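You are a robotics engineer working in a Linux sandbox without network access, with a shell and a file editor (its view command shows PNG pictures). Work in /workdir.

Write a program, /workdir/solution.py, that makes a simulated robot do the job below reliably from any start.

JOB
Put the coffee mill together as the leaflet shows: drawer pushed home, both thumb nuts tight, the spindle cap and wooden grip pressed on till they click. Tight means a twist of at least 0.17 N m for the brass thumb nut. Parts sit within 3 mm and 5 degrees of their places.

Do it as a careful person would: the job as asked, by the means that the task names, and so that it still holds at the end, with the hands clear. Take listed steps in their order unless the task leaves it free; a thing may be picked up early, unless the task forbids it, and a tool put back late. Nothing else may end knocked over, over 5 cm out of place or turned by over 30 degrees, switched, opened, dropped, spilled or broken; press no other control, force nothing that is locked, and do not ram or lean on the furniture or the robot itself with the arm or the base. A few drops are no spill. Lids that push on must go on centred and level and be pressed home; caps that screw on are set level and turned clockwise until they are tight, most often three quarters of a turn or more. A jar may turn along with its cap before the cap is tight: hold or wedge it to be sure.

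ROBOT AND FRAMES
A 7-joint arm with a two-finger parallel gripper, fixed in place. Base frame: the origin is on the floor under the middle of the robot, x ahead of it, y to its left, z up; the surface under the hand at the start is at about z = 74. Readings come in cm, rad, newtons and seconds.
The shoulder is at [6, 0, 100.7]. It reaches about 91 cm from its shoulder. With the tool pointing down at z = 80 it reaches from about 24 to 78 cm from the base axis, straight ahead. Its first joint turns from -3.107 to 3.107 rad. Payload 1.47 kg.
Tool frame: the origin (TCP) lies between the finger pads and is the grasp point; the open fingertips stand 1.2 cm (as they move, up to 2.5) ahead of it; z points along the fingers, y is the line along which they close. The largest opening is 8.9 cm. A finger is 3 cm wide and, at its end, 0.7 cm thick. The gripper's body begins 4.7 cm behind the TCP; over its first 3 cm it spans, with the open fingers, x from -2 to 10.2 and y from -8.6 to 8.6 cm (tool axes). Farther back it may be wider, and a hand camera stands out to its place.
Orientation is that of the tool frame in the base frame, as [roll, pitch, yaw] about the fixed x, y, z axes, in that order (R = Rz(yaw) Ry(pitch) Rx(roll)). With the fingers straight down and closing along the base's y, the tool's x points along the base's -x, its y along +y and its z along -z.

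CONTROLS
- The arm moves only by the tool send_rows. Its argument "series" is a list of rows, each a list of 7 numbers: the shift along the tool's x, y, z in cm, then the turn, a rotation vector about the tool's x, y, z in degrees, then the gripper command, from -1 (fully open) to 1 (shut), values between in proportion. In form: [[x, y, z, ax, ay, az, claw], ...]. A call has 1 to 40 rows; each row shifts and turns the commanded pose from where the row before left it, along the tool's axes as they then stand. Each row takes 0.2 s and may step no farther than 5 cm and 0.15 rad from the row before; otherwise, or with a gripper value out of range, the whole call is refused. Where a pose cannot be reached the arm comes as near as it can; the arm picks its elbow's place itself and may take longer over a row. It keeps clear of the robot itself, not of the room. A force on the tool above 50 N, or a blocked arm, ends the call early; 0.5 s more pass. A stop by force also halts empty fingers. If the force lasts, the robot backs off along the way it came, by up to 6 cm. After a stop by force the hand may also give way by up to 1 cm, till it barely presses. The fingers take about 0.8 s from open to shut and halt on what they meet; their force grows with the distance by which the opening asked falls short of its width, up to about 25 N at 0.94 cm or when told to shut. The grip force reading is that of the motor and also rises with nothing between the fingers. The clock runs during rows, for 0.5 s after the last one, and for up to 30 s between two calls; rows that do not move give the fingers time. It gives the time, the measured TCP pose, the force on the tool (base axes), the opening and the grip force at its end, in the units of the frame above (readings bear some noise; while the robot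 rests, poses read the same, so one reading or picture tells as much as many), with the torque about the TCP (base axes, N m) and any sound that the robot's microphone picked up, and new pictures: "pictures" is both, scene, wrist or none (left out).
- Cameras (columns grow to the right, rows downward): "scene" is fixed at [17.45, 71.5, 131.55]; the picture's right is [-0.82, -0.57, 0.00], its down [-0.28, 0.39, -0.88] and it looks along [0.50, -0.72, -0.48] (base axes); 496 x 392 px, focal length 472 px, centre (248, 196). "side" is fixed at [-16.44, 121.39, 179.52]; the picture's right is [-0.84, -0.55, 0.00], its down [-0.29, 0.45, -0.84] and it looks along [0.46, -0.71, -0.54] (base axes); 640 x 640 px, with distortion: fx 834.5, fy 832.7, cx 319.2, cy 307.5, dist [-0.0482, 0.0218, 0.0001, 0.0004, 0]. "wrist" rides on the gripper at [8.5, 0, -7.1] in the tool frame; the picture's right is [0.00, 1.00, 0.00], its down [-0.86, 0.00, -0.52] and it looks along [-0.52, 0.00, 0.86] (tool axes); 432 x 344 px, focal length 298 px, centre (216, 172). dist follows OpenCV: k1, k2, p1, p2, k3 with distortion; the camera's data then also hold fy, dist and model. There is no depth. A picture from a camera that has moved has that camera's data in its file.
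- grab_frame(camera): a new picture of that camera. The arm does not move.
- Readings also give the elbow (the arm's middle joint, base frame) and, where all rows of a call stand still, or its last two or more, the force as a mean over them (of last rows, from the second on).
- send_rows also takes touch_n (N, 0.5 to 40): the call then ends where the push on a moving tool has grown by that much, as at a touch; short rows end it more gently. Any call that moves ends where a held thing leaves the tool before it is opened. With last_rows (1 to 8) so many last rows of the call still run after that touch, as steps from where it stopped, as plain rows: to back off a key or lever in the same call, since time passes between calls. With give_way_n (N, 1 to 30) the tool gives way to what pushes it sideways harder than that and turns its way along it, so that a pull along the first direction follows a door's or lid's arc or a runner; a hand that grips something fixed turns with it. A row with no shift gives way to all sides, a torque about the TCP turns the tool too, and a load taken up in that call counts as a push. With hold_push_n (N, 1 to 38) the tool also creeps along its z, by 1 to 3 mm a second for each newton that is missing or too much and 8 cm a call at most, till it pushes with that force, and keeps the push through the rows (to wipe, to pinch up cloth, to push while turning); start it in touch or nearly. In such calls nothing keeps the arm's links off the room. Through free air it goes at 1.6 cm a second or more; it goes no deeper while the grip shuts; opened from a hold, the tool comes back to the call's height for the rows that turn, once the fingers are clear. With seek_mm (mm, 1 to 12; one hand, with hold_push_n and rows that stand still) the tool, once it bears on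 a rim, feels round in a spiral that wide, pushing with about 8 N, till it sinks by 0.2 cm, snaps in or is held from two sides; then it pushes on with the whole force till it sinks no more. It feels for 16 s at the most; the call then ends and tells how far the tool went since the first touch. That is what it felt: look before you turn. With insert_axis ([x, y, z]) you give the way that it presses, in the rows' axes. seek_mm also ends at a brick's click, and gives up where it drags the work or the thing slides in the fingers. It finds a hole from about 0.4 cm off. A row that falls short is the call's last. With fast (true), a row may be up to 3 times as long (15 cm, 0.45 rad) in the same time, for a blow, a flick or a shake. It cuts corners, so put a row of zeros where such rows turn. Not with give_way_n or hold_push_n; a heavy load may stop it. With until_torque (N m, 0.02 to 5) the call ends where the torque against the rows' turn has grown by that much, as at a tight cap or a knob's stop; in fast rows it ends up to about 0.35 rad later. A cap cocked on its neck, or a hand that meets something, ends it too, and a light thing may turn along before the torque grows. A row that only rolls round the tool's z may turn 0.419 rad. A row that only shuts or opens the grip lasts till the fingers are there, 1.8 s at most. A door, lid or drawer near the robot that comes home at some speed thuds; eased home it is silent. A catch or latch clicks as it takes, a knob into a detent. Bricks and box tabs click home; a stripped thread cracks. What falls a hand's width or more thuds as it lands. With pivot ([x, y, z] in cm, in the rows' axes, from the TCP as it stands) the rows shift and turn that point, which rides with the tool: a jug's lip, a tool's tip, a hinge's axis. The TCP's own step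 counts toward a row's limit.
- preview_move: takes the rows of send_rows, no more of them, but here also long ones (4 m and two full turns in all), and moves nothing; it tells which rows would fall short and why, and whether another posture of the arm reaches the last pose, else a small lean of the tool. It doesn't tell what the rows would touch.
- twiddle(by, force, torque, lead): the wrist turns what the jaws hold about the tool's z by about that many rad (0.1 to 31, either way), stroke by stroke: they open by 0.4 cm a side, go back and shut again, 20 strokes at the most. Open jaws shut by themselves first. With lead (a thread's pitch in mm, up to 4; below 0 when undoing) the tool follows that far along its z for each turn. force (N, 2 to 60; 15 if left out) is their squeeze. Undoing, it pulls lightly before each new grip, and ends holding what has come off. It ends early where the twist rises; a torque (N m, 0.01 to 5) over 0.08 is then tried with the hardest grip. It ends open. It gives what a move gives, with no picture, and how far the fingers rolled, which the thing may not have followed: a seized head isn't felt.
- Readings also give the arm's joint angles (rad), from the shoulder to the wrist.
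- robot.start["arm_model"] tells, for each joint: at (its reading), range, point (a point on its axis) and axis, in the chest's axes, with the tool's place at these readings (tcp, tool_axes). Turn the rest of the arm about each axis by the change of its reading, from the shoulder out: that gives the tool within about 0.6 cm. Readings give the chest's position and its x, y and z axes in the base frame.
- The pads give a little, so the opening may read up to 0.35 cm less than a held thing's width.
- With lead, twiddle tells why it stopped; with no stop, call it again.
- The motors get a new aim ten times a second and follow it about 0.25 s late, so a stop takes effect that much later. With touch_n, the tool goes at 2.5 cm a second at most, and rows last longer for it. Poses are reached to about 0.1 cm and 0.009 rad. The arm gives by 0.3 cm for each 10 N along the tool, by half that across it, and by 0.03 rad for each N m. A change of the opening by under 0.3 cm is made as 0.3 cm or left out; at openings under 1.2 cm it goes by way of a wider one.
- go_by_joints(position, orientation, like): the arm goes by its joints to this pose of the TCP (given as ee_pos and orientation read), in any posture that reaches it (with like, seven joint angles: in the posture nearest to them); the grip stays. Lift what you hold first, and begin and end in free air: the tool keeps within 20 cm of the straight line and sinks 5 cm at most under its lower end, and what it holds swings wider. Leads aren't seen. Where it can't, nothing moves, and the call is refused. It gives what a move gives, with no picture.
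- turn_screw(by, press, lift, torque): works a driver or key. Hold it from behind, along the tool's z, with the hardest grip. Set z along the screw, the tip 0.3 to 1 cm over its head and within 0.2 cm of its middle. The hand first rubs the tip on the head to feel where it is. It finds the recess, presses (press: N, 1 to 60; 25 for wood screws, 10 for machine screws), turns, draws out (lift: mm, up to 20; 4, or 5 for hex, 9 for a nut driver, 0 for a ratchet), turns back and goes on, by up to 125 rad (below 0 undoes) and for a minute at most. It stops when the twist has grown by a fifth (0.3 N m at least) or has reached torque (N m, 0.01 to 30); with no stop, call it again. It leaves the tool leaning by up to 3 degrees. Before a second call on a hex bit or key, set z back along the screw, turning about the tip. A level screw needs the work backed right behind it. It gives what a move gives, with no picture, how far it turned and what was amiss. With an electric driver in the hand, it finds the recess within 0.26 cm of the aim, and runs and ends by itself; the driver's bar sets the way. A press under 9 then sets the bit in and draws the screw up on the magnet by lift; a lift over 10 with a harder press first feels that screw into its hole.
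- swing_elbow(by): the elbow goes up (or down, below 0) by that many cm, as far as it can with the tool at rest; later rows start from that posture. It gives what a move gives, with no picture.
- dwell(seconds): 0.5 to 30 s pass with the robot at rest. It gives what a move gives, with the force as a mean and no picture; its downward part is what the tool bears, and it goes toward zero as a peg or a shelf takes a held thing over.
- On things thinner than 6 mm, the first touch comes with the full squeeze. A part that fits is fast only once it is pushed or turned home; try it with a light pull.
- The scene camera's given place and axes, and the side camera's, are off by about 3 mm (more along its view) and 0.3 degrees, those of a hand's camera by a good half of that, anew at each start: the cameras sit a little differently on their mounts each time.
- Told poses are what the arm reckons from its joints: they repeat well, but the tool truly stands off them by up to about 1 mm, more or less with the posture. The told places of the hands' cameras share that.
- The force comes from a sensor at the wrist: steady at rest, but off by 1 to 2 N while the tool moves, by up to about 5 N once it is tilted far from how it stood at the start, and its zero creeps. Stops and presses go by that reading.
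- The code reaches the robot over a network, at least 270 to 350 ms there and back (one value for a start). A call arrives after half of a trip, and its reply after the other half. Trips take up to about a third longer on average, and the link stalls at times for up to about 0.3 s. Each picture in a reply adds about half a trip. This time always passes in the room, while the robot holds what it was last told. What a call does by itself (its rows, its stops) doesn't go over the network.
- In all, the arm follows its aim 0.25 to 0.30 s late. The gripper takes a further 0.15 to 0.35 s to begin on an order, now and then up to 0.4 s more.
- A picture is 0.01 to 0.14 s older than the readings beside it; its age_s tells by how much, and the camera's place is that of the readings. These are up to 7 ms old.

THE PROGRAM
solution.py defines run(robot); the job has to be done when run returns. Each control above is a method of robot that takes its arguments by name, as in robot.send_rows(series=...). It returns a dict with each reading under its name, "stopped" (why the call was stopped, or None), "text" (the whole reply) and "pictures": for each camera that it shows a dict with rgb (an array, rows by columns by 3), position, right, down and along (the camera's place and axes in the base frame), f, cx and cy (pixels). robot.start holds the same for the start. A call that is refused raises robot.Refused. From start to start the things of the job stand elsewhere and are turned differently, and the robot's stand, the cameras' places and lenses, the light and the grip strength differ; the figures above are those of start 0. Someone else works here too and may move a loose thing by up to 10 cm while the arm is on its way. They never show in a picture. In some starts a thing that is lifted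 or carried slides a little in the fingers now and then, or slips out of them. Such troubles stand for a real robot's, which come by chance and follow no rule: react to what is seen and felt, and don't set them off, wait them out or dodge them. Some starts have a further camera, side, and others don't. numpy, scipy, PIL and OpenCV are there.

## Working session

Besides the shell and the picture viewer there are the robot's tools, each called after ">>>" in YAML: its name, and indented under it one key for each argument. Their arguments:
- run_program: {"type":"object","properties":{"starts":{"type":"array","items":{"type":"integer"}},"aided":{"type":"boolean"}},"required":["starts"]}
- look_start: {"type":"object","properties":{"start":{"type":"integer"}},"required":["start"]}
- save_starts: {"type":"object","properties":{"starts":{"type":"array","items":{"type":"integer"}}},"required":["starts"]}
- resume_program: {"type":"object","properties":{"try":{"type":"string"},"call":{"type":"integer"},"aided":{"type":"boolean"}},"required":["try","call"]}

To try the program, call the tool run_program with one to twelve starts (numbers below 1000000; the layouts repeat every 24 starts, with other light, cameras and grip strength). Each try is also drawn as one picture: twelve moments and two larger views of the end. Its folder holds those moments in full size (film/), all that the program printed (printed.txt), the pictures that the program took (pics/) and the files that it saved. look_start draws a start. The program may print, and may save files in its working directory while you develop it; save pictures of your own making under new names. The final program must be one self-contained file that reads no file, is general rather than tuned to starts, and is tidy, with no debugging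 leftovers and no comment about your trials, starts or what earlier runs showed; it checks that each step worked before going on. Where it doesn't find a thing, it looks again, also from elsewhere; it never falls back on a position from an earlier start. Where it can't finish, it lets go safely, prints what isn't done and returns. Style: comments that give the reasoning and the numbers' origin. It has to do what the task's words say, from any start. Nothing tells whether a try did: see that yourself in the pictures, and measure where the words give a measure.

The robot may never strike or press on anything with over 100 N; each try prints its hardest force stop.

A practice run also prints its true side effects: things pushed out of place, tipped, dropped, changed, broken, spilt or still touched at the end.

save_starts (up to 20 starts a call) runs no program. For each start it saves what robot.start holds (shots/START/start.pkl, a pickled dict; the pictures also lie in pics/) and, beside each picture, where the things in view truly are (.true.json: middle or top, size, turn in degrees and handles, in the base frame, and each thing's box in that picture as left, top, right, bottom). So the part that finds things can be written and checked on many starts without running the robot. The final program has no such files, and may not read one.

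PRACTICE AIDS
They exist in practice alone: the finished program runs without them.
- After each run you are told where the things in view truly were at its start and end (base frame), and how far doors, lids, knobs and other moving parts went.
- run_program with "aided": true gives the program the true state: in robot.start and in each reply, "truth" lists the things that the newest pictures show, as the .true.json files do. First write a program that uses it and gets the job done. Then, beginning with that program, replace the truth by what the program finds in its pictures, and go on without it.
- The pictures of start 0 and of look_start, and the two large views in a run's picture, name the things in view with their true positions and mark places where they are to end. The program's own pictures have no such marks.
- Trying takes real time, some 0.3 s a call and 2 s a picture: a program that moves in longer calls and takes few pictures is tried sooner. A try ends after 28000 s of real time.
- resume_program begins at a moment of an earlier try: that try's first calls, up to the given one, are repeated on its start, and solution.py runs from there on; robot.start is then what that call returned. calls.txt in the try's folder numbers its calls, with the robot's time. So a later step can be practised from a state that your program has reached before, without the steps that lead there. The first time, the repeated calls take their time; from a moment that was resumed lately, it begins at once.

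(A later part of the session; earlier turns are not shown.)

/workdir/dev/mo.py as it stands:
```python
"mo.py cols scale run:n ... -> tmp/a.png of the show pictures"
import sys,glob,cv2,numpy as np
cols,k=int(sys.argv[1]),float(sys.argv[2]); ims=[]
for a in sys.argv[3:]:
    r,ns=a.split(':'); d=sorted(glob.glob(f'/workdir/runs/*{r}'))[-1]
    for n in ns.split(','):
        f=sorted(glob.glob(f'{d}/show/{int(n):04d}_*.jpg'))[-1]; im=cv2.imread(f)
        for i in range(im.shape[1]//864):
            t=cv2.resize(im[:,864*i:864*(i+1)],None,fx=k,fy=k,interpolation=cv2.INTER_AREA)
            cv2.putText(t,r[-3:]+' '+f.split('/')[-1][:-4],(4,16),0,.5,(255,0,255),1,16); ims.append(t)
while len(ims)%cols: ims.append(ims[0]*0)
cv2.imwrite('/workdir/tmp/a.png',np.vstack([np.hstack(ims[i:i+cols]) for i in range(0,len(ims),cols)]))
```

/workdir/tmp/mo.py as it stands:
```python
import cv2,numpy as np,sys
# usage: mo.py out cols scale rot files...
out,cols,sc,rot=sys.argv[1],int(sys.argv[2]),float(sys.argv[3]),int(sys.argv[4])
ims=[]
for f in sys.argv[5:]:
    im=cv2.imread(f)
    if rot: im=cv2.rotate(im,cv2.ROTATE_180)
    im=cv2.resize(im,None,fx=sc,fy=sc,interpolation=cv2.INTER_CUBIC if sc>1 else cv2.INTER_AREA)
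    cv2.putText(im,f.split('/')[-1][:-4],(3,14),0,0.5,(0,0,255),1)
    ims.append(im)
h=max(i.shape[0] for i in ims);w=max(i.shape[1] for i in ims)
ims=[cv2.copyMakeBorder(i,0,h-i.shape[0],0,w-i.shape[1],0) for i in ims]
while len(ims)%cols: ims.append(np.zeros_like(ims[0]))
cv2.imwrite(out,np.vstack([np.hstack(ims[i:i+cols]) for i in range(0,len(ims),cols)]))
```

```bash
cd /workdir; cat src/i_handle.py
```

```text
# ---------------------------------------------------------------- handling things

TOUCH = 4.0                     # N; the force reading wanders by 1 to 2 N while the tool moves
LIFT = 3.0                      # frees a part from the boards' pegs and from the spindle's holder


class Handler(Scout):
    """Takes parts, sets them down, and shifts the mill."""

    def push(self, goal, step=0.1, force=TOUCH):
        """Move till something is met.  A stop may be mere noise, so a second push has to confirm it."""
        for attempt in range(5):
            start = self.arm.pose
            if self.move(goal, step=step, touch_n=force):
                return True
            if attempt and length(self.arm.pose[:3, 3] - start[:3, 3]) < 0.08:
                break
            step = min(step, 0.15)
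        return length(self.arm.pose[:3, 3] - goal[:3, 3]) < 0.08

    def hover(self, tool, opening, distance=HOVER):
        """Set the fingers to an opening and go to where they come in from.  They
        first draw back if something, such as the spindle's end, stands between them."""
        swept = np.concatenate([hand_balls(width) for width in np.linspace(opening, self.arm.opening, 5)])
        places = np.array([backed(self.arm.aim, way) for way in (0, 2, 4, HOVER)])
        if number := clearance(posed(places, swept), self.things(), limit=1.5).argmax():
            self.move(places[number])
        self.arm.grip(opening)
        self.travel(backed(tool, distance))

    def take(self, part, grasp, start, views, lift):
        """Close the fingers on a part, lift it, and look how it sits in them."""
        arm, part.pose = self.arm, start
        self.hover(start @ grasp.tool, grasp.opening)
        view, others = self.look(), self.things(part)
        before, seen = score(part, views, others), len(view.outline(part, others)) > 30
        lean = 3 if part.shape.size > 2.5 else 0.3
        doubt = (0.3, 0.3, 0.2, lean, lean, 3 if part.spins else 0.001)
        fit(part, views + [view], others, doubt, start, reaches=(3, 2, 1.5))
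        LOG("take", part.name, round(before, 2), round(score(part, [view], others), 2), seen, part.middle - carry(start, part.shape.middle))  #D
        SHOW("take_" + part.name, [view], [part], others)  #D
        if seen and score(part, [view], others) < 0.4 * before:
            raise Trouble(f"the {part.name} is no longer where it was seen")
        tool = part.pose @ grasp.tool
        arrived = self.push(backed(tool, 1.2), 0.5) and self.push(tool, 0.2)
        if not arrived and length(arm.pose[:3, 3] - tool[:3, 3]) > 0.25:
            self.move(backed(arm.aim, HOVER))
            self.barred.append(tool)
            self.review(part)
            raise Trouble(f"the fingers met something on their way to the {part.name}")
        arm.grip(0)
        LOG("grip", arm.opening, grasp.width, (inverse(tool) @ arm.pose)[:3, 3])  #D
        if abs(arm.opening - grasp.width) > 0.35:
            width = arm.opening
            part.phantoms += [part.middle] * (width < 0.25)
            self.release(max(grasp.opening, width + 0.6))
            if width > grasp.width:
                self.barred.append(tool)
            raise Trouble(f"the fingers closed to {width:.1f} cm on the {part.name}, not to {grasp.width:.1f}")
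        # The pads centre the part between them; along them it stays where it was.
        self.held, self.grasp, self.gauged, part.seat, part.misses = part, grasp, True, None, 0
        self.hold = shift(*(inverse(arm.pose) @ tool)[:3, 3] * [1, 0, 1]) @ inverse(grasp.tool)
        if not self.push(raised(arm.aim, lift), 0.5, 12):
            self.release()
            raise Trouble(f"the {part.name} is caught on something")
        view = self.look()      # so far its place is equally unsure in all directions
        self.gauge(view, np.cross(part.middle - view.camera[:3, 3], view.tool[:3, 1]))
        sunk = (carry(start, part.shape.skin) + lift)[:, 2].min() - carry(part.pose, part.shape.skin)[:, 2].min()
        if sunk > 0.7:          # it may still be on its peg
            self.push(raised(arm.aim, sunk * Z), 0.5, 12)

    def gauge(self, view, way=Z, threaded=False):
        """Find how the held part sits between the pads.  It can only slide along them and swing round
        the line on which they close.  One picture can't tell a shift along its line of sight, so the `way`
        in which the part may be a little off is given.  A long slide is sought the way that it would fall."""
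        part, tool, others = self.held, view.tool, self.things()
        pinch = carry(self.grasp.tool, (finger_reach(self.grasp.width) - 0.6) * Z)

        def axes(way):
            across = unit(np.cross(tool[:3, 1], way))
            return np.transpose([across, tool[:3, 1], np.cross(across, tool[:3, 1])])

        def refined(pose, way, slide, swing):
            guess = Thing(part.shape, pose)
            fit(guess, [view], others, (0.001, 0.1, slide, rock, swing, rock), axes(way), reaches, True, pinch)
            return *evidence(guess, [view], others, True), guess.pose

        # The pads hold a small part, and the crank's hub, truer than a picture can tell.
        start, reaches = tool @ self.hold, (3, 2, 1.5)
        rock, swing = (1, 1.5) if part.shape.size > 2.5 and part.shape is not CRANK else (0.001, 0.4)
        if part.shape is HOPPER:        # the pads roll on its curved wall
            rock, reaches = 3, (7, 5, 3, 2, 1.5)
            start = max((refined(turn(tool[:3, 0], roll, carry(start, pinch)) @ start, way, 0.15, 2)
                         for roll in range(-9, 10, 3)), key=first)[2]
        shown, total, kept = refined(start, way, 0.15, swing)
        across, _, down = axes(Z).T
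        offsets = lattice(3.5, 0.12, across, down)
        bias = 0.12 * np.sqrt(2 * np.abs(offsets @ across) + 0.15 * np.abs(offsets @ down))
        rough = []
        for swing in () if threaded else range(-100, 101, 4):
            swung = turn(tool[:3, 1], swing, carry(start, pinch)) @ start
            scores = view.sweep(part.shape, swung, offsets, True) - bias - 0.001 * abs(swing)
            rough.append((scores.max(), swing, shift(*offsets[scores.argmax()]) @ swung))
        # Some edge of the room always fits a part of which little shows, so then a slide has to be clearly better.
        found, margin = [(shown / total, kept)], np.interp(total, (500, 1000), (0.12, 0.06))
        for _, swing, guess in sorted(rough, key=first)[-4:]:
            shown, own, guess = refined(guess, Z, 0.3, 3)
            found.append((shown / max(own, 0.8 * total) - margin - 0.003 * min(abs(swing), 40), guess))
        worth, pose = max(found, key=first)
        change = inverse(tool) @ pose @ inverse(self.hold)  #D
        LOG("gauge", part.name, round(total), [round(f[0], 2) for f in found], carry(pose, pinch) - carry(tool @ self.hold, pinch), np.degrees(rotation_vector(change)), self.arm.opening)  #D
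        self.hold, part.pose, self.gauged = inverse(tool) @ pose, pose, worth > 0.2
        SHOW("gauge_" + part.name, [view], [part], others, True)  #D

    def release(self, opening=None):
        """Open the fingers and draw them straight back."""
        self.held = None
        self.arm.grip(opening or self.grasp.opening)
        self.move(backed(self.arm.aim, 1.5), step=0.5)
        self.move(backed(self.arm.aim, HOVER - 1.5))

    def rests(self, part, reserved):
        """Poses in which a part could be let go over a free spot of the table, each with a cost.  Upright is
        best.  A round part that has to lie is so turned that a hand leaning by 55 degrees gets at its top."""
        spots = np.c_[GRID[::4, ::4].reshape(-1, 2), np.full(GRID[::4, ::4, 0].size, TABLE + 0.5)]
        away = length((spots - self.arm.shoulder)[:, :2])
        spots = spots[(away > (34 if tilt_of(part.pose) < 30 else 44)) & (away < 58) & (spots[:, 0] > 37)]
        room = clearance(dots(spots)[:, None], self.things(part) + reserved, False, part.shape.radius + 6)
        elsewhere = length((spots - part.middle)[:, :2]) > 4
        spot = spots[np.argmax(8 * room - length(spots - part.middle) + 30 * elsewhere)]
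        yaws, drops = np.arange(0, 360, 20), (0, 0.4, 0.9)
        ways = [(turn(Z, yaw), drop, 6 * drop) for yaw in (yaws if part.spins else [0]) for drop in drops
                if part.shape is not SPINDLE]
        if part.spins:          # it falls flat when it is let go
            ways += [(turn(Z, yaw) @ turn(axis, lean), 0, 12 + abs(lean) / 3)
                     for yaw in yaws for axis in (X, Y) for lean in (-65, -35, 35, 65)]
            if part.shape is DRAWER:    # on its back it is halfway there
                ways += [(turn(Z, yaw) @ turn(X, -90), 0, 24) for yaw in yaws]
        else:
            planner = self.planner(part)
            hands = np.array([shift(*spot + 2.7 * Z) @ hand_down(yaw + 180, 55) for yaw in yaws])
            paths = ways_in(hands)
            retake = planner.awkwardness(hands) + planner.crowding(paths, 4) + planner.stretching(paths)
            leans = (part.lies, 90) if part.lies < 70 else (part.lies,)
            choice = np.argsort(retake)[:6]
            if tilt_of(part.pose) > 135 and not part.flips:     # the hand has to lean so far that it can't get low
                choice, leans, drops = range(len(yaws)), (90, 103), (0.4, 1.2, 2, 2.8, 3.6)
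            ways += [(turn(Z, yaws[k]) @ turn(Y, lean), drop, min(retake[k], 30) + 6 + 6 * drop + 10 * part.moves)
                     for k in choice for lean in leans for drop in drops]
        poses, costs = [], []
        for attitude, drop, cost in ways:
            for pose in part.alike(attitude @ shift(*-part.shape.middle)):
                poses.append(shift(*spot[:2], TABLE + drop - carry(pose, part.shape.skin)[:, 2].min()) @ pose)
                costs.append(cost)
        return np.array(poses), np.array(costs, float)

    def put_down(self, reserved=()):
        """Set the held part down on a free spot."""
        part = self.held
        grasp = Grasp(inverse(self.hold), self.grasp.width, self.grasp.opening)
        poses, costs = self.rests(part, list(reserved))
        planner = self.planner()
        for drop in (0, 0.6, 1.5):      # the fingers may reach lower than the part
            tools = raised(poses, drop * Z) @ grasp.tool
            cost, number = planner.cheapest(grasp, tools, costs + planner.awkwardness(tools), LIFT * Z)
            if np.isfinite(cost):
                break
        else:
            raise Trouble(f"there is no place to put the {part.name} down")
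        LOG("put_down", part.name, carry(poses[number], part.shape.middle), round(tilt_of(poses[number])), drop, round(cost, 1))  #D
        self.travel(raised(tools[number], (LIFT + (1 if self.gauged else 1.5 * part.shape.size)) * Z))
        self.gauge(self.look())
        tool = raised(poses[number], drop * Z) @ inverse(self.hold)
        if angle_between(tool[:3, 2], self.arm.pose[:3, 2]) > 10:   # it has swung on the way; better let it topple
            tool = raised(self.arm.aim, (TABLE + drop - carry(part.pose, part.shape.skin)[:, 2].min()) * Z)
        falls = carry(tool @ self.hold, part.shape.skin)[:, 2].min() > TABLE + 1
        if self.push(raised(tool, 0.7 * Z), 0.4):
            self.push(tool if falls else raised(tool, -0.5 * Z), 0.15)
        self.release()

    def set_aside(self, part, views, reserved=(), lift=LIFT * Z, hemmed=None):
        """Move a part to a handier spot.  Where no grasp gets at it, raking it
        out and moving the part that hems it in are tried by turns."""
        plan = self.planner(part).carrying(part, lift, *self.rests(part, list(reserved)), LIFT * Z, 90)
        if plan:
            self.take(part, *plan[:2], views, lift)
            self.put_down(reserved)
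            part.moves += 1
            return
        part.rakes += 1
        gaps = {other: other.distance(carry(part.pose, part.shape.skin)).min() for other in self.things(part)
                if other in self.parts and other.seat is None}
        if part.rakes % 2 or hemmed or min(gaps.values(), default=9) > 2:
            return self.rake(part)
        other = min(gaps, key=gaps.get)
        self.set_aside(other, self.find(other), reserved, hemmed=part)

    def ways_for_rake(self, part):
        """Ways to draw a part by 4 cm, every 10 degrees round, each with a cost.  The part had
        better not run into anything, and should end within reach and with room above it."""
        skin, others = carry(part.pose, part.shape.skin), self.things(part)
        ways = np.array([4 * turn(Z, heading(part.middle - self.arm.shoulder) + angle)[:3, 0]
                         for angle in range(0, 360, 10)])
        now, then = (length((part.middle + way - self.arm.shoulder)[..., :2]) for way in (0, ways))
        costs = np.where(then > max(72, now + 1), np.inf, 0.5 * np.maximum(0, then - 70))
        obstacles = [thing for thing in others if thing not in self.boards or skin[:, 2].min() < TABLE + 0.4]
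        for share in (0.15, 0.4, 0.7, 1):
            swept = dots((skin + share * ways[:, None] + 0.2 * Z).reshape(-1, 3)).reshape(len(ways), -1, 4)
            costs -= 3 * clearance(swept, obstacles, False, 1.5)
        above = part.middle + ways[:, None] + np.arange(2.5, 9)[:, None] * Z
        costs -= 2 * clearance(dots(above.reshape(-1, 3)).reshape(len(ways), -1, 4), others, False, 3)
        return ways, costs + np.random.default_rng(part.rakes).random(len(ways))    # a second try goes another way

    def plan_rake(self, part, opening, tools, ways, costs, pressing=False):
        """The best of some hand poses and ways, given a cost for each pair: its cost, the opening, pose and way."""
        planner, alone, closed = self.planner(part), Planner(self.arm, [part]), min(opening, 2.4)

        def keep(count, more):
            best = np.argsort(costs.min(1) + more)[:count]
            return tools[best], (costs + more[:, None])[best]

        tools, costs = keep(3000, planner.awkwardness(tools) + planner.crowding(tools[:, None], closed))
        tools, costs = keep(600, planner.crowding(ways_in(tools), opening)
                            + planner.crowding(tools[:, None], (opening + closed) / 2) / 4
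                            + alone.crowding(ways_in(tools)[:, int(pressing):], opening))
        tools, costs = keep(600 // np.isfinite(costs).sum(1).max(initial=1), planner.stretching(ways_in(tools)))
        tool, way = np.nonzero(np.isfinite(costs))
        if not len(tool):
            return np.inf, opening, None, None
        paths = np.array([[raised(tools[t], share * ways[w]) for share in (0, 0.5, 1)] for t, w in zip(tool, way)])
        costs = costs[tool, way] + planner.crowding(paths, closed) + planner.stretching(paths)
        costs += planner.crowding(ways_in(paths[:, -1]), opening) / 4
        return costs.min(), opening, tools[tool[costs.argmin()]], ways[way[costs.argmin()]]

    def rake(self, part):
        """No proper grasp gets at a part, so it is drawn to where there is more room: nipped anyhow,
        or swept along with the shut fingers or, if there is no room for that, with their tips on its top."""
        skin, outward = carry(part.pose, part.shape.skin), heading(part.middle - self.arm.shoulder)
        top = skin[skin[:, 2] > skin[:, 2].max() - 0.15].mean(0)
        attitudes = np.array([hand_down(outward + yaw, lean) for lean in range(0, 70, 10) for yaw in range(0, 360, 10)])
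        points = [part.middle, [*top[:2], (top[2] + skin[:, 2].min()) / 2]]
        offsets = list(itertools.product(np.linspace(-1, 1, 7), (0, 0.3, 0.6, 0.9, 1.2)))
        spots = list(itertools.product(points, offsets))
        surface = carry(part.pose, np.random.default_rng(0).permutation(part.shape.edges[0][:, 0])[:400])
        if part.shape.size > 4:         # a large part can be nipped anywhere, and far out only by its nearest corner
            spots += zip(surface[:90], itertools.cycle(offsets))
            spots += itertools.product(surface[np.argsort(length(surface - self.arm.shoulder))[:2]], offsets)
        tips = np.concatenate([shift(*point) @ attitudes @ shift(x, 0, depth) for point, (x, depth) in spots])
        tips[:, 2, 3] = np.maximum(tips[:, 2, 3], TABLE + 0.16 + 1.5 * np.abs(tips[:, 2, 0]))   # the low corner
        holds = np.concatenate([nip_depths(some, surface) for some in np.array_split(tips, 20)])
        tips, risks = tips[holds > 0.25], 20 * np.maximum(0, 0.9 - holds[holds > 0.25, None])
        ways, costs = self.ways_for_rake(part)
        on_top = backed(shift(*top) @ attitudes[:108], finger_reach(0))
        behind, numbers, slips = sweeps(part, unit(ways))
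        slips = np.where(numbers == range(len(ways)), slips, np.inf)
        plans = [self.plan_rake(part, 0, on_top, ways, np.tile(20 + costs, (len(on_top), 1)), True),
                 self.plan_rake(part, 0, behind, ways, 6 + slips + costs)]
        for opening in (3.8, 5.5, WIDEST) if len(tips) else ():
            plans.append(self.plan_rake(part, opening, backed(tips, finger_reach(3)), ways, risks + costs))
        number = np.argmin([plan[0] for plan in plans])
        cost, opening, tool, way = plans[number]
        LOG("rake", part.name, [round(plan[0], 1) for plan in plans])  #D
        if np.isinf(cost):
            raise Trouble(f"the fingers can't get at the {part.name}")
        LOG("rake", opening, tool[:3, 3], round(angle_between(tool[:3, 2], -Z)), way, self.arm.solve(tool)[0])  #D
        self.hover(tool, opening)
        if number:
            self.push(tool, 0.3)
            self.arm.grip(0)
            LOG("nipped", self.arm.opening, self.arm.force, self.arm.joints)  #D
            self.push(raised(self.arm.aim, way), 0.3, 8)
            LOG("drawn", self.arm.opening, self.arm.force, self.arm.joints)  #D
        elif not self.push(backed(tool, -0.5), 0.2):
            self.move(raised(self.arm.aim, way), step=0.2, hold_push_n=4)
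        self.arm.grip(opening)
        self.move(backed(self.arm.aim, HOVER))
        part.pose = raised(part.pose, way if number else way / 2)

    def ways_for_mill(self, home, stuck):
        """The best way to slide the mill home: aside from its neighbours, to a spot where it can
        turn, round, and into place.  Gives the way's poses and the parts that are in it."""
        start = np.r_[self.mill.pose[:2, 3], heading(self.mill.pose[:3, 0])]
        end = np.r_[home[:2, 3], start[2] + wrap(heading(home[:3, 0]) - start[2])]
        corners = np.array([[start, start + aside, [*via, start[2]], [*via, end[2]], end] for aside in lattice(3, 1.5)
                            for via in end[:2] + list(itertools.product((3, 0, -3, -6, -9, -12, -15), (0, -2, 2)))])
        ways = np.concatenate([np.linspace(corners[:, leg], corners[:, leg + 1], count, axis=1)
                               for leg, count in enumerate((3, 8, 13, 6))], 1)
        costs = 0.1 * length(np.diff(corners[..., :2], axis=1)).sum(1)
        cos, sin = np.cos(np.radians(ways[..., 2:])), np.sin(np.radians(ways[..., 2:]))
        blocked = {}
        for thing in self.things(self.mill):
            points = carry(thing.pose, thing.shape.skin)
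            points = points[length(points[:, :2] - (start + end)[:2] / 2) < 36]
            if not len(points):
                continue
            x, y = (points[::len(points) // 90 + 1, k] - ways[..., k, None] for k in (0, 1))
            gaps = np.maximum(np.abs(x * cos + y * sin) - 8.8, np.abs(y * cos - x * sin + 0.25) - 8.0).min(-1)
            if thing in self.parts:     # at the end it must leave the fingers room, and the drawer its lane
                lane = np.maximum(np.abs(x * cos + y * sin) - 8, np.abs(y * cos - x * sin + 16) - 9)[:, -1].min(-1)
                blocked[thing] = (gaps.min(1) < np.minimum(1.0, gaps[:, 0] - 0.15)) | (gaps[:, -1] < 1.8) | (lane < 0)
                costs += blocked[thing] * (40 if thing in stuck else 4)
            else:
                costs += 6 * np.maximum(0, np.minimum(0.8, gaps[:, 0]) - gaps.min(1))
        best = costs.argmin()
        LOG("mill way", corners[best].round(1).tolist(), round(costs[best], 1), [part.name for part in blocked if blocked[part][best]])  #D
        way = [start]
        for corner in corners[best, 1:]:    # it twists in the fingers, so it is looked at every 3 cm or 15 degrees
            count = int(np.ceil(np.abs((corner - way[-1]) / (3, 3, 15)).max() - 0.1))
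            way += list(np.linspace(way[-1], corner, 1 + count)[1:])
        return ([shift(x, y, TABLE) @ turn(Z, yaw) for x, y, yaw in way if abs(yaw - start[2]) < 125],
                [part for part in blocked if blocked[part][best]])

    def drag_mill(self, way):
        """Clamp the wall between the mill's well and its front or back, and slide the mill along.
        That takes up to 15 N.  False if it stuck."""
        arm, planner = self.arm, self.planner(self.mill)
        clamps = np.array([shift(0, side * 4.2, 10.35) @ hand_down(yaw) for side in (1, -1) for yaw in (0, 180)])
        tools = np.array(way) @ clamps[:, None]
        joints, reached = arm.solve(tools)
        wrist = np.unwrap(joints[:, 6].reshape(len(clamps), -1))
        costs = np.abs(wrist).max(1) + planner.crowding(tools, 5.8) + 10 * ~reached.reshape(len(clamps), -1).all(1)
        clamp = clamps[costs.argmin()]
        self.hover(self.mill.pose @ clamp, 5.8)
        if not (self.refit_mill([self.look()]) and self.push(self.mill.pose @ clamp, 0.4)):
            self.move(backed(arm.aim, HOVER))
            raise Trouble("the fingers did not get into the mill's well")
        arm.grip(0)
        LOG("clamp", arm.opening)  #D
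        for goal in way[1:] + way[-1:]:
            grasp = inverse(self.mill.pose) @ arm.aim
            went = arm.glide(goal @ grasp, step=1.0, degrees=5, touch_n=26)
            self.place_mill(arm.pose @ inverse(grasp))
            self.mill.pose = shift(*self.mill.pose[:2, 3], TABLE) @ turn(Z, heading(self.mill.pose[:3, 0]))
            found = self.search_mill([self.look()], 1.8, 18)
            if not (found and went) or angle_between((self.mill.pose @ clamp)[:3, 0], arm.pose[:3, 0]) > 23:
                break           # twisted any farther, the wall would lever the fingers open
            LOG("drag", self.mill.pose[:2, 3] - goal[:2, 3], round(wrap(heading(self.mill.pose[:3, 0]) - heading(goal[:3, 0]))), "lag", np.degrees(rotation_vector(inverse(self.mill.pose @ clamp) @ arm.pose))[2].round(), arm.opening, arm.force)  #D
        arm.glide(self.mill.pose @ clamp, step=0.5, degrees=5, touch_n=10)      # take the twist out of the grip
        self.release(6.0)
        return went

    def bring_mill(self):
        """Slide the mill to where the arm reaches all round it: between the boards,
        50 cm from the shoulder, with the drawer's opening toward the robot."""
        between = np.mean([board.middle[1] for board in self.boards])
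        home = shift(self.arm.shoulder[0] + 50, between, TABLE) @ turn(Z, -90)
        stuck, near = [], 2.2
        for _ in range(14):
            try:
                way, blockers = self.ways_for_mill(home, stuck)
                off = inverse(home) @ self.mill.pose
                blockers = [part for part in blockers if part not in stuck]
                if blockers:
                    stuck.append(part := blockers[0])
                    lane = [Thing(DRAWER, home @ shift(0, -y)) for y in (16, 22)]
                    self.set_aside(part, self.find(part), [Thing(MILL, pose) for pose in (*way, home)] + lane)
                    stuck.pop()
                elif length(off[:3, 3]) > near or abs(heading(off[:3, 0])) > 8:
                    if not self.drag_mill(way):
                        near = 3.5      # the arm can work there too, with a little less choice
                    self.check_mill()
                    stuck = []
                else:
                    return
            except TROUBLES as trouble:
                self.recover(trouble)
        raise Trouble("the mill could not be brought within reach")

    def let_go(self):
        """Set the held part down: on a free spot if one will do, and else on whatever is below it."""
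        try:
            self.put_down()
        except TROUBLES:
            if not self.held:
                raise
            self.push(raised(self.arm.aim, (TABLE - self.arm.aim[2, 3]) * Z), 0.3)
            self.release()

    def recover(self, trouble):
        """Get back to empty fingers in free air, with the mill's place known."""
        print("Trying again:", trouble)
        LOG("TROUBLE", trouble)  #D
        for remedy in [self.let_go] * bool(self.held) + [self.check_mill]:
            try:
                remedy()
            except TROUBLES as again:
                print("Trying again:", again)
                LOG("TROUBLE", again)  #D
```

```bash
cd /workdir; grep -n -E "cap|press|click" runs/055_start313/log.txt | head -60
```

```text
968:1753.3 #925 ===== cap cpu 95
971:1761.1 #930 confirm cap [0.5, 0.53, 0.63] [ 60.7  -43.72  74.85] 90
972:1761.1 #930 plan cap 24.0 None
974:1767.4 #933 take cap 0.66 0.67 True [-0.01  0.   -0.01]
979:1777.1 #938 gauge cap 242 [0.68, 0.53, 0.54, 0.54, 0.56] [-0.05  0.   -0.  ] [-0.   -0.03  0.  ] 1.76
980:1777.1 #938 put_down cap [ 40.  -44.   74.9] 90 0 13.2
982:1782.9 #941 gauge cap 243 [0.64, 0.53, 0.51, 0.54, 0.56] [0.01 0.   0.03] [-0.    0.08 -0.  ] 1.76
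988:1801.8 #952 confirm cap [0.66, 0.52, 0.66] [ 39.98 -44.13  74.93] 90
989:1801.8 #952 plan cap 22.2 (3.0, 46, 45)
991:1812.8 #957 take cap 0.7 0.54 True [-0.01  0.02 -0.04]
996:1822.3 #962 gauge cap 162 [0.57, 0.39, 0.4, 0.41, 0.43] [0.07 0.02 0.01] [ 0.   -0.07 -0.  ] 1.8
998:1833.7 #969 gauge cap 159 [0.63, 0.54, 0.42, 0.55, 0.42] [-0.01  0.01 -0.02] [ 0.  -0.2 -0. ] 1.76
1005:1843.1 #974 gauge cap 161 [0.48, 0.51, 0.37, 0.52, 0.38] [-0.    0.   -0.07] [ 0.   -4.64 -0.  ] 1.76
1028:1898.7 #1002 examine cap [0.59, 0.62, 0.63] short 0.11 aside 0.07 askew 5.7
1031:1914.1 #1008 press 8 [ 0.1  -0.01 -0.04] [-0.2 -0.6  7.8] False
1032:1917.4 #1009 press 14 [ 0.15 -0.02 -0.05] [-2.5 -0.6 13.7] False
1034:1920.8 #1010 press 20 [ 0.21  0.   -0.14] [-4.9 -0.9 19.8] True
1040:1931.0 #1017 examine cap [0.4, 0.42, 0.38] short -0.12 aside 0.09 askew 9.0
1044:1940.5 #1021 examine cap [0.35, 0.35, 0.31] short -0.08 aside 0.12 askew 6.1
1045:1940.5 #1021 TROUBLE the cap is not to be seen in its place
1055:1972.5 #1040 search cap [56.1  -1.18 93.21]
1056:1972.5 #1040 suspects cap [(0.67, array([56., -1., 93.])), (0.66, array([56., -1., 93.])), (0.65, array([56., -1., 93.])), (0.64, array([56., -1., 93.]))]
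1059:2006.4 #1044 confirm cap [0.62, 0.61, 0.56] [55.78 -1.24 93.04] 0
1062:2014.9 #1049 confirm cap [0.36, 0.29, 0.36] [57.35 -6.37 84.93] 9
1065:2027.6 #1056 confirm cap [0.26, 0.0, 0.0] [53.17 -3.05 84.3 ] 15
1070:2044.0 #1067 search cap [56.1  -1.18 93.21]
1071:2044.0 #1067 suspects cap [(0.52, array([49., 30., 76.])), (0.51, array([49., 27., 76.])), (0.3, array([ 63., -13.,  75.])), (0.26, array([ 74., -14.,  75.]))]
1074:2052.0 #1071 confirm cap [0.11, 0.0, 0.16] [49.87 29.39 75.75] 67
1077:2057.2 #1075 confirm cap [0.08, 0.05, 0.17] [48.7  29.79 75.13] 54
1099:2112.5 #1120 search cap [56.1  -1.18 93.21]
1100:2112.5 #1120 suspects cap [(0.44, array([63., -1., 75.])), (0.35, array([64., -8., 74.])), (0.33, array([84., 13., 75.])), (0.32, array([84., 16., 75.]))]
1103:2130.9 #1126 confirm cap [0.0, 0.0, 0.0] [63.48 -0.5  74.85] 90
1106:2136.4 #1130 confirm cap [0.18, 0.03, 0.25] [63.39 -9.57 75.03] 21
1109:2143.5 #1134 confirm cap [0.12, 0.09, 0.0] [83.29 13.63 75.16] 98
1110:2143.5 #1134 plan cap 1.9 (0.6, 0, 0)
1112:2151.8 #1138 take cap 0.6 0.64 True [0.01 0.03 0.02]
1118:2175.0 #1149 TROUBLE the cap is caught on something
1124:2189.9 #1159 confirm cap [0.33, 0.63, 0.59] [55.79 -1.29 93.  ] 0
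1125:2189.9 #1159 plan cap 2.2 (0.6, 0, 0)
1127:2194.6 #1162 take cap 0.63 0.6 True [0.   0.02 0.02]
1133:2214.8 #1172 TROUBLE the cap is caught on something
1139:2229.2 #1182 confirm cap [0.3, 0.64, 0.57] [55.82 -1.28 92.98] 0
1140:2229.2 #1182 plan cap 2.2 (0.6, 0, 0)
1142:2234.0 #1185 take cap 0.61 0.59 True [0.02 0.01 0.03]
1148:2252.8 #1194 TROUBLE the cap is caught on something
1154:2267.2 #1204 confirm cap [0.32, 0.62, 0.57] [55.84 -1.27 92.97] 0
1155:2267.2 #1204 plan cap 2.3 (0.6, 0, 0)
1157:2272.3 #1207 take cap 0.6 0.6 True [0.04 0.01 0.03]
1163:2293.2 #1217 TROUBLE the cap is caught on something
1169:2307.5 #1227 confirm cap [0.36, 0.65, 0.59] [55.89 -1.26 92.98] 0
1173:2313.9 #1231 examine cap [0.57, 0.38, 0.46] short 0.00 aside 0.25 askew 5.0
1176:2330.8 #1237 press 8 [ 0.12  0.03 -0.04] [-0.5  0.3  8.8] False
1177:2334.1 #1238 press 14 [ 0.14  0.04 -0.04] [-3.   0.3 13.6] False
1178:2337.4 #1239 press 20 [ 0.21  0.03 -0.04] [-6.8  0.5 21.2] False
1179:2340.8 #1240 press 26 [ 0.23  0.03 -0.05] [-7.7  1.2 25.3] False
1180:2344.1 #1241 press 32 [ 0.24  0.05 -0.05] [-9.6  0.5 32.5] False
1181:2347.4 #1242 press 38 [ 0.26  0.06 -0.06] [-12.9   0.8  38.8] False
1185:2352.6 #1245 TROUBLE the cap has not clicked
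1192:2366.9 #1255 examine cap [0.61, 0.61, 0.61] short 0.08 aside 0.15 askew 2.1
1195:2381.9 #1261 press 8 [ 0.07  0.02 -0.11] [0.6 0.  8.5] False
```

```bash
cd /workdir; sed -n 1005,1046p runs/055_start313/log.txt | cut -c1-220; ls runs/055_start313/show | grep -E "^10(0|1|2)"; cat tmp/t15.py | head -50
```

```text
1843.1 #974 gauge cap 161 [0.48, 0.51, 0.37, 0.52, 0.38] [-0.    0.   -0.07] [ 0.   -4.64 -0.  ] 1.76
1843.1 #974 mill 0.65 moved [ 0.   -0.02] 0.1
1843.1 #974 guide spindle [0.71] [-0.1  0.1 19. ] [ 0.21 -0.14 -0.  ]
1843.1 #974       true mill spindle [56.0, -1.2, 86.7] tilt 0 yaw -98.0 mine-true [ 0.15  0.11 -0.03] tilt 0.3
1846.0 #975    glide 5 miss [-0.03  0.04  0.02] [-0.15  0.16  0.06]
1855.0 #978    glide 19 miss [-0.02 -0.02 -0.01] [ 0.02 -0.06  0.09]
1858.4 #980 gate 19.3 1 19.34 [ 0.8 -1.   0. ] [-0.04  0.01]
1859.7 #981    glide 2 miss [ 0.   -0.01 -0.04] [-0.04  0.06  0.09]
1860.8 #982    glide 1 miss [ 0.01  0.03 -0.03] [ 0.15 -0.13  0.06]
1869.7 #985    glide 19 miss [ 0.01 -0.04 -0.01] [ 0.41 -0.11 -0.13]
1873.3 #987 gate 19.3 1 19.32 [ 0.7 -1.   0. ] [0.01 0.2 ]
1874.6 #988    glide 2 miss [-0.02  0.01  0.  ] [0.   0.11 0.  ]
1876.0 #989    glide 2 miss [-0.03 -0.01 -0.  ] [0.33 0.5  0.15]
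1879.3 #990    glide 12 miss [-0.03 -0.02  0.07] [0.37 0.5  0.06]
1879.3 #990 gate 19.3 1 18.6 [ 0.9 -1.1 -0.5] [-0.01 -0.2 ]
1883.5 #992 stall? 18.4 18.3 [ 1.1 -1.2  0.3]
1883.5 #992 stall? 18.4 18.3 [ 1.1 -1.2  0.3]
1883.5 #992 lowered 18.4 18.3 [ 1.1 -1.2  0.3]
1886.5 #994    glide 3 miss [-0.06 -0.   -0.12] [-0.33 -0.   -0.39]
1887.8 #995    glide 2 miss [-0.1  -0.02 -0.07] [-0.33 -0.   -0.39]
1887.8 #995 route [54.97 -2.83 99.37] 2
1894.4 #1000 route [56.41 -1.82 99.65] 1
1898.7 #1002 mill 0.74 moved [-0.01 -0.04] -0.1
1898.7 #1002 examine cap [0.59, 0.62, 0.63] short 0.11 aside 0.07 askew 5.7
1902.0 #1003 route [56.09 -1.17 99.58] 1
1906.5 #1005    glide 7 miss [ 0.   -0.03  0.02] [-0.02 -0.23  0.06] after jump [-0.02  0.03  0.01]
1914.1 #1008 press 8 [ 0.1  -0.01 -0.04] [-0.2 -0.6  7.8] False
1917.4 #1009 press 14 [ 0.15 -0.02 -0.05] [-2.5 -0.6 13.7] False
1920.8 #1010    ! send_rows  ['heard: snap'] open 0.0
1920.8 #1010 press 20 [ 0.21  0.   -0.14] [-4.9 -0.9 19.8] True
1922.3 #1011    glide 3 miss [-0.01 -0.04 -0.66] [0.02 0.29 0.06]
1923.8 #1012    glide 2 miss [-0.17 -0.01 -1.43] [ 0.09 -0.4   0.17]
1923.8 #1012 route [54.02 -1.2  99.27] 1
1927.6 #1015 route [55.91 -2.06 99.55] 1
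1931.0 #1017 mill 0.86 moved [ 0.01 -0.  ] 0.1
1931.0 #1017 examine cap [0.4, 0.42, 0.38] short -0.12 aside 0.09 askew 9.0
1931.0 #1017 route [55.42 -0.57 99.55] 1
1937.3 #1019 route [56.58 -0.4  99.55] 1
1940.5 #1021 mill 0.74 moved [ 0.   -0.01] 0.0
1940.5 #1021 examine cap [0.35, 0.35, 0.31] short -0.08 aside 0.12 askew 6.1
1940.5 #1021 TROUBLE the cap is not to be seen in its place
1940.5 #1021 route [63.8  -1.26 95.86] 1
1002_examine_cap.jpg
1002_examine_cap.pkl
1017_examine_cap.jpg
1017_examine_cap.pkl
1021_examine_cap.jpg
1021_examine_cap.pkl
import sys,time; sys.path.insert(0,'/workdir/dev')
from replay import *
class Stop(Exception): pass
def setup(run,n,name):
    j,V,T=load(run,n)
    p=min([q for q in j.part(name) if q.seat is None and q.pose is not None],key=lambda q:length(q.middle-carry(T[0],q.shape.middle))); p.pose=T[0]
    return j,V,p
def show(j,p,plan):
    if plan is None: print('  no plan'); return
    g,s,e=plan; a,b=s@g.tool,e@g.tool
    pit=lambda t:round(np.degrees(np.arctan2(t[2,0],-t[2,2])))
    tip=carry(a,[[x,0,finger_reach(g.width)] for x in(-1.5,1.5)])
    print('  width',g.width,'open',g.opening,'gcost',round(g.cost,1),'take pitch',pit(a),'dir',a[:3,2],'put pitch',pit(b),'dir',b[:3,2],'tilt',round(tilt_of(e)),'at',carry(e,p.shape.middle),'low corner',tip[tip[:,2].argmin()]-p.middle)
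if __name__=='__main__':
  for run,n,name in (('048_start270',501,'bush'),('048_start270',519,'bush'),('048_start271',726,'nut'),('048_start271',764,'nut'),('048_start266',524,'nut')):
    j,V,p=setup(run,n,name); print(run,n,p.middle,round(tilt_of(p.pose))); t=time.time()
    pl=j.planner(p); plan=pl.carrying(p,LIFT*Z,*j.rests(p,[]),LIFT*Z,90); show(j,p,plan); print('  cost',round(pl.cost,1),round(time.time()-t,1))
```

```bash
cd /workdir; for d in runs/055_start3*; do echo $d; grep -E "shoved|rocked|END" $d/log.txt | cut -c1-200; done; grep -h "examine cap\|examine grip" runs/05[35]_*/log.txt | awk '{$1="";$2="";print}' | head -150 | sort | head -0
```

```text
runs/055_start311
1024.9 #556 shoved [-0.23  0.1   0.81] [ 1.  -3.9  0.5]
2051.8 #1074 rocked [-0.33  0.03 21.03] [ 1.4 -2.7  2.5]
2099.8 #1102 END angle -0.4351928717896408 True
2117.9 #1111 END cap off 0.65 [-0.07  0.05 -0.08]
2117.9 #1111 END truth ('e mill', [55.7, 4.5, 81.9], 0, -88.0) ('pindle', [55.9, 4.6, 86.7], 0, -149.0) (' wheel', [55.9, 4.7, 89.7], 0, -105.0) ('washer', [55.9, 4.7, 90.3], 0, -91.0) ('handle', [56.
2123.8 #1113 END cpu 117
runs/055_start312
 838.4 #443 shoved [-0.22 -0.17  0.81] [-0.9 -3.7  0.7]
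1941.4 #978 rocked [-0.37  0.02 21.08] [-0.9 -2.2  0. ]
1959.8 #989 END angle -0.7479330594158586 True
1974.7 #998 END cap off 0.64 [-0.02 -0.05 -0.08]
1974.7 #998 END truth ('e mill', [55.7, -11.0, 81.9], 0, -91.0) ('pindle', [55.9, -11.0, 86.7], 0, -92.0) (' wheel', [55.9, -10.9, 89.7], 0, -126.0) ('washer', [55.9, -10.9, 90.3], 1, -103.0) ('handle
1980.7 #1001 END cpu 116
runs/055_start313
1089.5 #593 shoved [-0.21 -0.1   0.7 ] [ 0.3 -1.9 -0.8]
3066.6 #1584 END cpu 175
runs/055_start314
 816.8 #430 shoved [-0.01 -0.15  0.78] [-0.5 -3.6  0.4]
1747.3 #892 rocked [-0.3  0.  21. ] [-0.8 -4.4 -0.6]
1795.5 #918 END angle 0.04011720603508867 True
1808.6 #926 END cap off 0.63 [-0.03 -0.03 -0.07]
1808.6 #926 END truth ('e mill', [55.7, -6.0, 81.9], 0, -90.0) ('pindle', [55.9, -5.9, 86.6], 0, -90.0) (' wheel', [55.9, -5.9, 89.7], 0, -115.0) ('washer', [55.9, -5.9, 90.3], 0, -64.0) ('handle', [5
1814.1 #928 END cpu 87
runs/055_start315
 973.3 #532 shoved [-0.1   0.09  0.81] [-0.2 -3.6  0. ]
1981.1 #1044 rocked [-0.35 -0.06 21.12] [ 0.2 -4.   0.1]
2035.1 #1074 END angle -0.5662651956016058 True
2048.5 #1082 END cap off 0.71 [-0.02  0.06 -0.03]
2048.5 #1082 END truth ('e mill', [56.0, -6.2, 81.9], 0, -83.0) ('pindle', [56.3, -6.1, 86.7], 0, -144.0) (' wheel', [56.3, -6.1, 89.7], 0, -123.0) ('washer', [56.3, -6.1, 90.3], 0, -62.0) ('handle', 
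2054.2 #1084 END cpu 97
runs/055_start316
1003.5 #553 shoved [-0.03 -0.12  0.78] [-0.1 -1.5  0.1]
1884.4 #1008 rocked [-0.29 -0.05 21.01] [ 0.5 -5.2 -0.2]
1930.0 #1034 END angle -0.17627598253296128 True
1942.3 #1042 END cap off 0.7 [ 0.   -0.04 -0.01]
1942.3 #1042 END truth ('e mill', [55.9, -15.9, 81.9], 0, -93.0) ('pindle', [56.1, -15.8, 86.6], 0, -93.0) (' wheel', [56.1, -15.8, 89.7], 0, -110.0) ('washer', [56.2, -15.8, 90.3], 0, -69.0) ('handle
1947.6 #1044 END cpu 107
runs/055_start317
 948.1 #501 shoved [-0.08 -0.07  0.76] [ 0.4 -1.9 -0.9]
1879.5 #983 rocked [-0.33 -0.06 21.09] [ 0.2 -4.6 -1.8]
1929.1 #1013 END angle -1.194577732854912 True
1941.8 #1021 END cap off 0.67 [-0.01  0.03 -0.06]
1941.8 #1021 END truth ('e mill', [55.9, -1.2, 81.9], 0, -92.0) ('pindle', [56.1, -1.1, 86.7], 0, -153.0) (' wheel', [56.1, -1.1, 89.7], 0, -123.0) ('washer', [56.1, -1.1, 90.3], 0, -83.0) ('handle', 
1947.7 #1023 END cpu 158
runs/055_start318
 836.1 #472 shoved [-0.06 -0.02  0.78] [-0.6 -0.6 -0.3]
1698.3 #916 rocked [-0.33 -0.03 21.09] [-0.3 -2.1  0.4]
1717.5 #927 END angle -1.1819147050671432 True
1734.7 #935 END cap off 0.71 [-0.04  0.08 -0.05]
1734.7 #935 END truth ('e mill', [55.9, -15.9, 81.9], 0, -87.0) ('pindle', [56.2, -15.8, 86.7], 0, -88.0) (' wheel', [56.2, -15.8, 89.7], 0, -132.0) ('washer', [56.2, -15.8, 90.3], 0, -89.0) ('handle'
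1740.3 #937 END cpu 87
runs/055_start319
 862.6 #458 shoved [-0.01 -0.    0.76] [ 0.  -0.2  0.4]
1751.7 #904 rocked [-0.3  -0.01 21.13] [-0.6 -0.5  0.5]
1803.4 #934 END angle -0.6101386295272043 True
1818.1 #943 END cap off 0.66 [-0.11  0.04 -0.07]
1818.1 #943 END truth ('e mill', [56.1, -11.1, 81.9], 0, -87.0) ('pindle', [56.3, -11.1, 86.7], 0, -88.0) (' wheel', [56.3, -11.0, 89.7], 0, -103.0) ('washer', [56.3, -11.0, 90.3], 0, -64.0) ('handle'
1824.5 #945 END cpu 87
runs/055_start320
 960.8 #521 shoved [-0.2   0.04  0.7 ] [ 0.3 -3.6 -0.9]
1982.3 #1040 rocked [-0.32  0.01 20.99] [ 0.1 -4.   0.1]
2028.9 #1067 END angle -0.6861988331632825 True
2046.3 #1075 END cap off 0.69 [ 0.04  0.1  -0.09]
2046.3 #1075 END truth ('e mill', [55.7, -16.3, 81.9], 0, -90.0) ('pindle', [55.9, -16.3, 86.7], 0, -91.0) (' wheel', [55.9, -16.3, 89.7], 0, -116.0) ('washer', [55.9, -16.3, 90.3], 1, -97.0) ('handle
2052.4 #1077 END cpu 133
runs/055_start321
 810.1 #457 shoved [-0.12  0.04  0.79] [-0.8 -0.9  0.5]
1740.3 #938 rocked [-0.33  0.01 21.04] [-1.5 -4.4  0.3]
1785.5 #964 END angle -0.9081828369282137 True
1798.0 #972 END cap off 0.67 [-0.02  0.01  0.01]
1798.0 #972 END truth ('e mill', [55.7, -11.7, 81.9], 0, -95.0) ('pindle', [55.9, -11.7, 86.6], 0, -96.0) (' wheel', [56.0, -11.6, 89.7], 0, -129.0) ('washer', [56.0, -11.6, 90.3], 1, -39.0) ('handle'
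1803.5 #974 END cpu 86
runs/055_start322
 912.2 #488 shoved [-0.16 -0.09  0.83] [ 0.1 -1.7  1. ]
1821.3 #964 rocked [-0.35 -0.05 21.09] [-1.3 -3.1  2.4]
1866.0 #990 END angle -1.1693904830207098 True
1880.6 #998 END cap off 0.63 [-0.01 -0.   -0.03]
1880.6 #998 END truth ('e mill', [55.6, -6.1, 81.9], 0, -89.0) ('pindle', [55.8, -6.1, 86.7], 0, -150.0) (' wheel', [55.8, -6.1, 89.7], 0, -123.0) ('washer', [55.8, -6.1, 90.3], 0, -83.0) ('handle', [
1884.3 #1000 END cpu 111
```

```bash
cd /workdir; export OMP_NUM_THREADS=1 OPENBLAS_NUM_THREADS=1; python dev/mo.py 1 1 055_start313:1017 055_start313:1021; grep -n "def best_shift" -A22 src/*.py | cut -c1-170; grep -n "def lattice" -A8 src/*.py; grep -n "class Part" -A50 src/*.py | cut -d- -f3- | cut -c1-140; cat dev/replay.py | head -60
```

```text
src/e_find.py:260:def best_shift(shape, pose, views, offsets, held=False):
src/e_find.py-261-    scores = np.mean([view.sweep(shape, pose, offsets, held) for view in views], 0)
src/e_find.py-262-    return scores.max(), shift(*offsets[scores.argmax()]) @ pose
src/e_find.py-263-
src/e_find.py-264-
src/e_find.py-265-def first(pair):
src/e_find.py-266-    return pair[0]
src/e_find.py-267-
src/e_find.py-268-
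src/e_find.py-269-def guesses(part, seed, views, upright):
src/e_find.py-270-    """The poses near a seed that the pictures speak for most."""
src/e_find.py-271-    size = part.shape.size
src/e_find.py-272-    views, offsets = nearest_views(views, seed, 4), lattice(0.7 + 0.9 * size, 0.2 + 0.025 * size)
src/e_find.py-273-    found = []
src/e_find.py-274-    for attitude in part.attitudes(upright):
src/e_find.py-275-        height = -carry(attitude, part.shape.skin - part.shape.middle)[:, 2].min()
src/e_find.py-276-        pose = shift(*seed + (height - 0.9) * Z) @ attitude @ shift(*-part.shape.middle)
src/e_find.py-277-        found.append(best_shift(part.shape, pose, views[:2 if size > 4 else 1], offsets))
src/e_find.py-278-    best = []
src/e_find.py-279-    for _, pose in sorted(found, key=first)[-10:]:
src/e_find.py-280-        # One picture leaves the distance open: slide along its line of sight till the others agree.
src/e_find.py-281-        sight = unit(carry(pose, part.shape.middle) - views[0].camera[:3, 3])
src/e_find.py-282-        worth, pose = best_shift(part.shape, pose, views, np.arange(-2, 2.1, 0.2)[:, None] * sight)
src/e_find.py:27:def lattice(reach, step, right=X, up=Y):
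src/e_find.py-28-    """Offsets that fill a disc in the plane of two directions."""
src/e_find.py-29-    line = np.arange(-(reach // step), reach // step + 0.5) * step
src/e_find.py-30-    offsets = (line[:, None, None] * right + line[:, None] * up).reshape(-1, 3)
src/e_find.py-31-    return offsets[length(offsets) <= reach + 1e-6]
src/e_find.py-32-
src/e_find.py-33-
src/e_find.py-34-def tilt_of(pose):
src/e_find.py-35-    return float(angle_between(pose[:3, 2], Z))
src/e_find.py:38:class Part(Thing):
    """A part of the mill, with the places where the fingers can pinch it.  It looks the
    same at `spins` turns round its axis (0: at every turn), and with `flips` also
    upside down.  Fallen over, it leans by `lies` degrees."""

    def __init__(self, name, shape, colour, pinches, spins=0, flips=False, lies=90):
        super().__init__(shape)
        self.name, self.colour, self.pinches = name, colour, tuple(pinches)
        self.spins, self.flips, self.lies = spins, flips, lies
        self.last = None        # where it was last known to be
        self.moves = 0          # how often it was moved to get a better grasp
        self.rakes = 0          # how often no grasp got at it
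        self.misses = 0         # how often in a row it was sought in vain
        self.phantoms = []      # where it seemed to be, till the fingers closed on nothing
        self.seat = None        # its place in the mill's frame, once it is on the mill

    def lose(self):
        self.last, self.pose, self.seat = self.middle, None, None

    def alike(self, pose):
        """The poses that can't be told from this one."""
        sides = [np.eye(4)] + self.flips * [turn(Y, 180, self.shape.middle)]
        yaws = range(0, 360, 360 // (self.spins or 24))
        return np.array([pose @ turn(Z, yaw) @ side for side in sides for yaw in yaws])

    def settle(self):
        """A fit tells a small part's lean only to a few degrees, so one that nearly
        stands or lies flat is taken to do so."""
        tilt = tilt_of(self.pose)
        for flat in (0, 180) + (90,) * (self.lies == 90):
            if self.shape.size < 2.5 and abs(flat - tilt) < 6.5:
                self.pose = turn(np.cross(Z, self.pose[:3, 2]), flat - tilt, self.middle) @ self.pose

    def likelihood(self, pose):
        """Most parts stand upright, or nearly so on a board's edge; few lean oddly."""
        tilt = min(tilt_of(pose), 180 - tilt_of(pose)) if self.flips else tilt_of(pose)
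        return 1.0 if tilt < 20 else 0.95 if abs(tilt - self.lies) < 15 else 0.85

    def attitudes(self, upright):
        """Turns to try in a search, so close together that no edge is over 3 mm off."""
        step = min(20, np.degrees(0.6 / self.shape.size))

        def angles(span):
            return np.linspace(0, span, int(np.ceil(span / step)), False)

        if self.spins:
            sides = [(X, 0)] if upright else SIDES
            return [turn(Z, yaw) @ turn(*side) for side in sides for yaw in angles(360 / self.spins)]
        if upright:             # a wide part may stand with one side on a board's edge
            wide = self.shape.bounds[1, 0] > 1.9
            return [np.eye(4)] + [turn(Z, yaw) @ turn(Y, 11) for yaw in range(0, 360, 30) if wide]
import sys,glob,pickle; sys.path.insert(0,'/workdir/dev'); sys.path.insert(0,'/workdir/tmp')
import sol; from sol import *
import geo; from geo import tile
class FakeRobot:
    class Refused(Exception): pass
def rundir(r):
    return sorted(glob.glob(f'/workdir/runs/*{r}'))[-1]
def view(d,n,lens):
    v=pickle.load(open(f'{d}/views/{n:04d}.pkl','rb'))
    w=View(dict(rgb=cv2.imdecode(v['png'],1),position=v['told'][:3,3],right=v['told'][:3,0],down=v['told'][:3,1],along=v['told'][:3,2],f=v['f'],cx=v['centre'][0]+.5,cy=v['centre'][1]+.5),lens,v['opening'])
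    w.number=n; w.truth=v['truth']; return w
def load(r,n):
    "job as it stood at show/n (or 'step05'), its views, the shown poses"
    d=rundir(r); f=f'{d}/{n}.pkl' if isinstance(n,str) else sorted(glob.glob(f'{d}/show/{n:04d}_*.pkl'))[-1]; s=pickle.load(open(f,'rb'))
    R=FakeRobot(); R.start=dict(geo.start(0)); R.start.update(s['model']); j=Job(R); sol._load(j,s); j.arm.pose=j.arm.aim; j.arm.joints=j.arm.solve(j.arm.pose)[0][0]; j.dir=d
    V=[view(d,k,j.lens) for k in s.get('views',[])]
    if V: j.arm.opening=V[-1].opening
    j.part=lambda name:[p for p in j.parts if p.name==name]
    return j,V,s.get('things')
def draw(views,things,others=(),held=False,k=2):
    return [cv2.resize(sol._draw(v,things,list(others),held),None,fx=k/2,fy=k/2,interpolation=cv2.INTER_CUBIC) for v in views]
sol._log=sys.stdout; sol.SHOW=lambda *a,**k:None
import resource,atexit; atexit.register(lambda:print('peak MB',resource.getrusage(0).ru_maxrss//1024))
```

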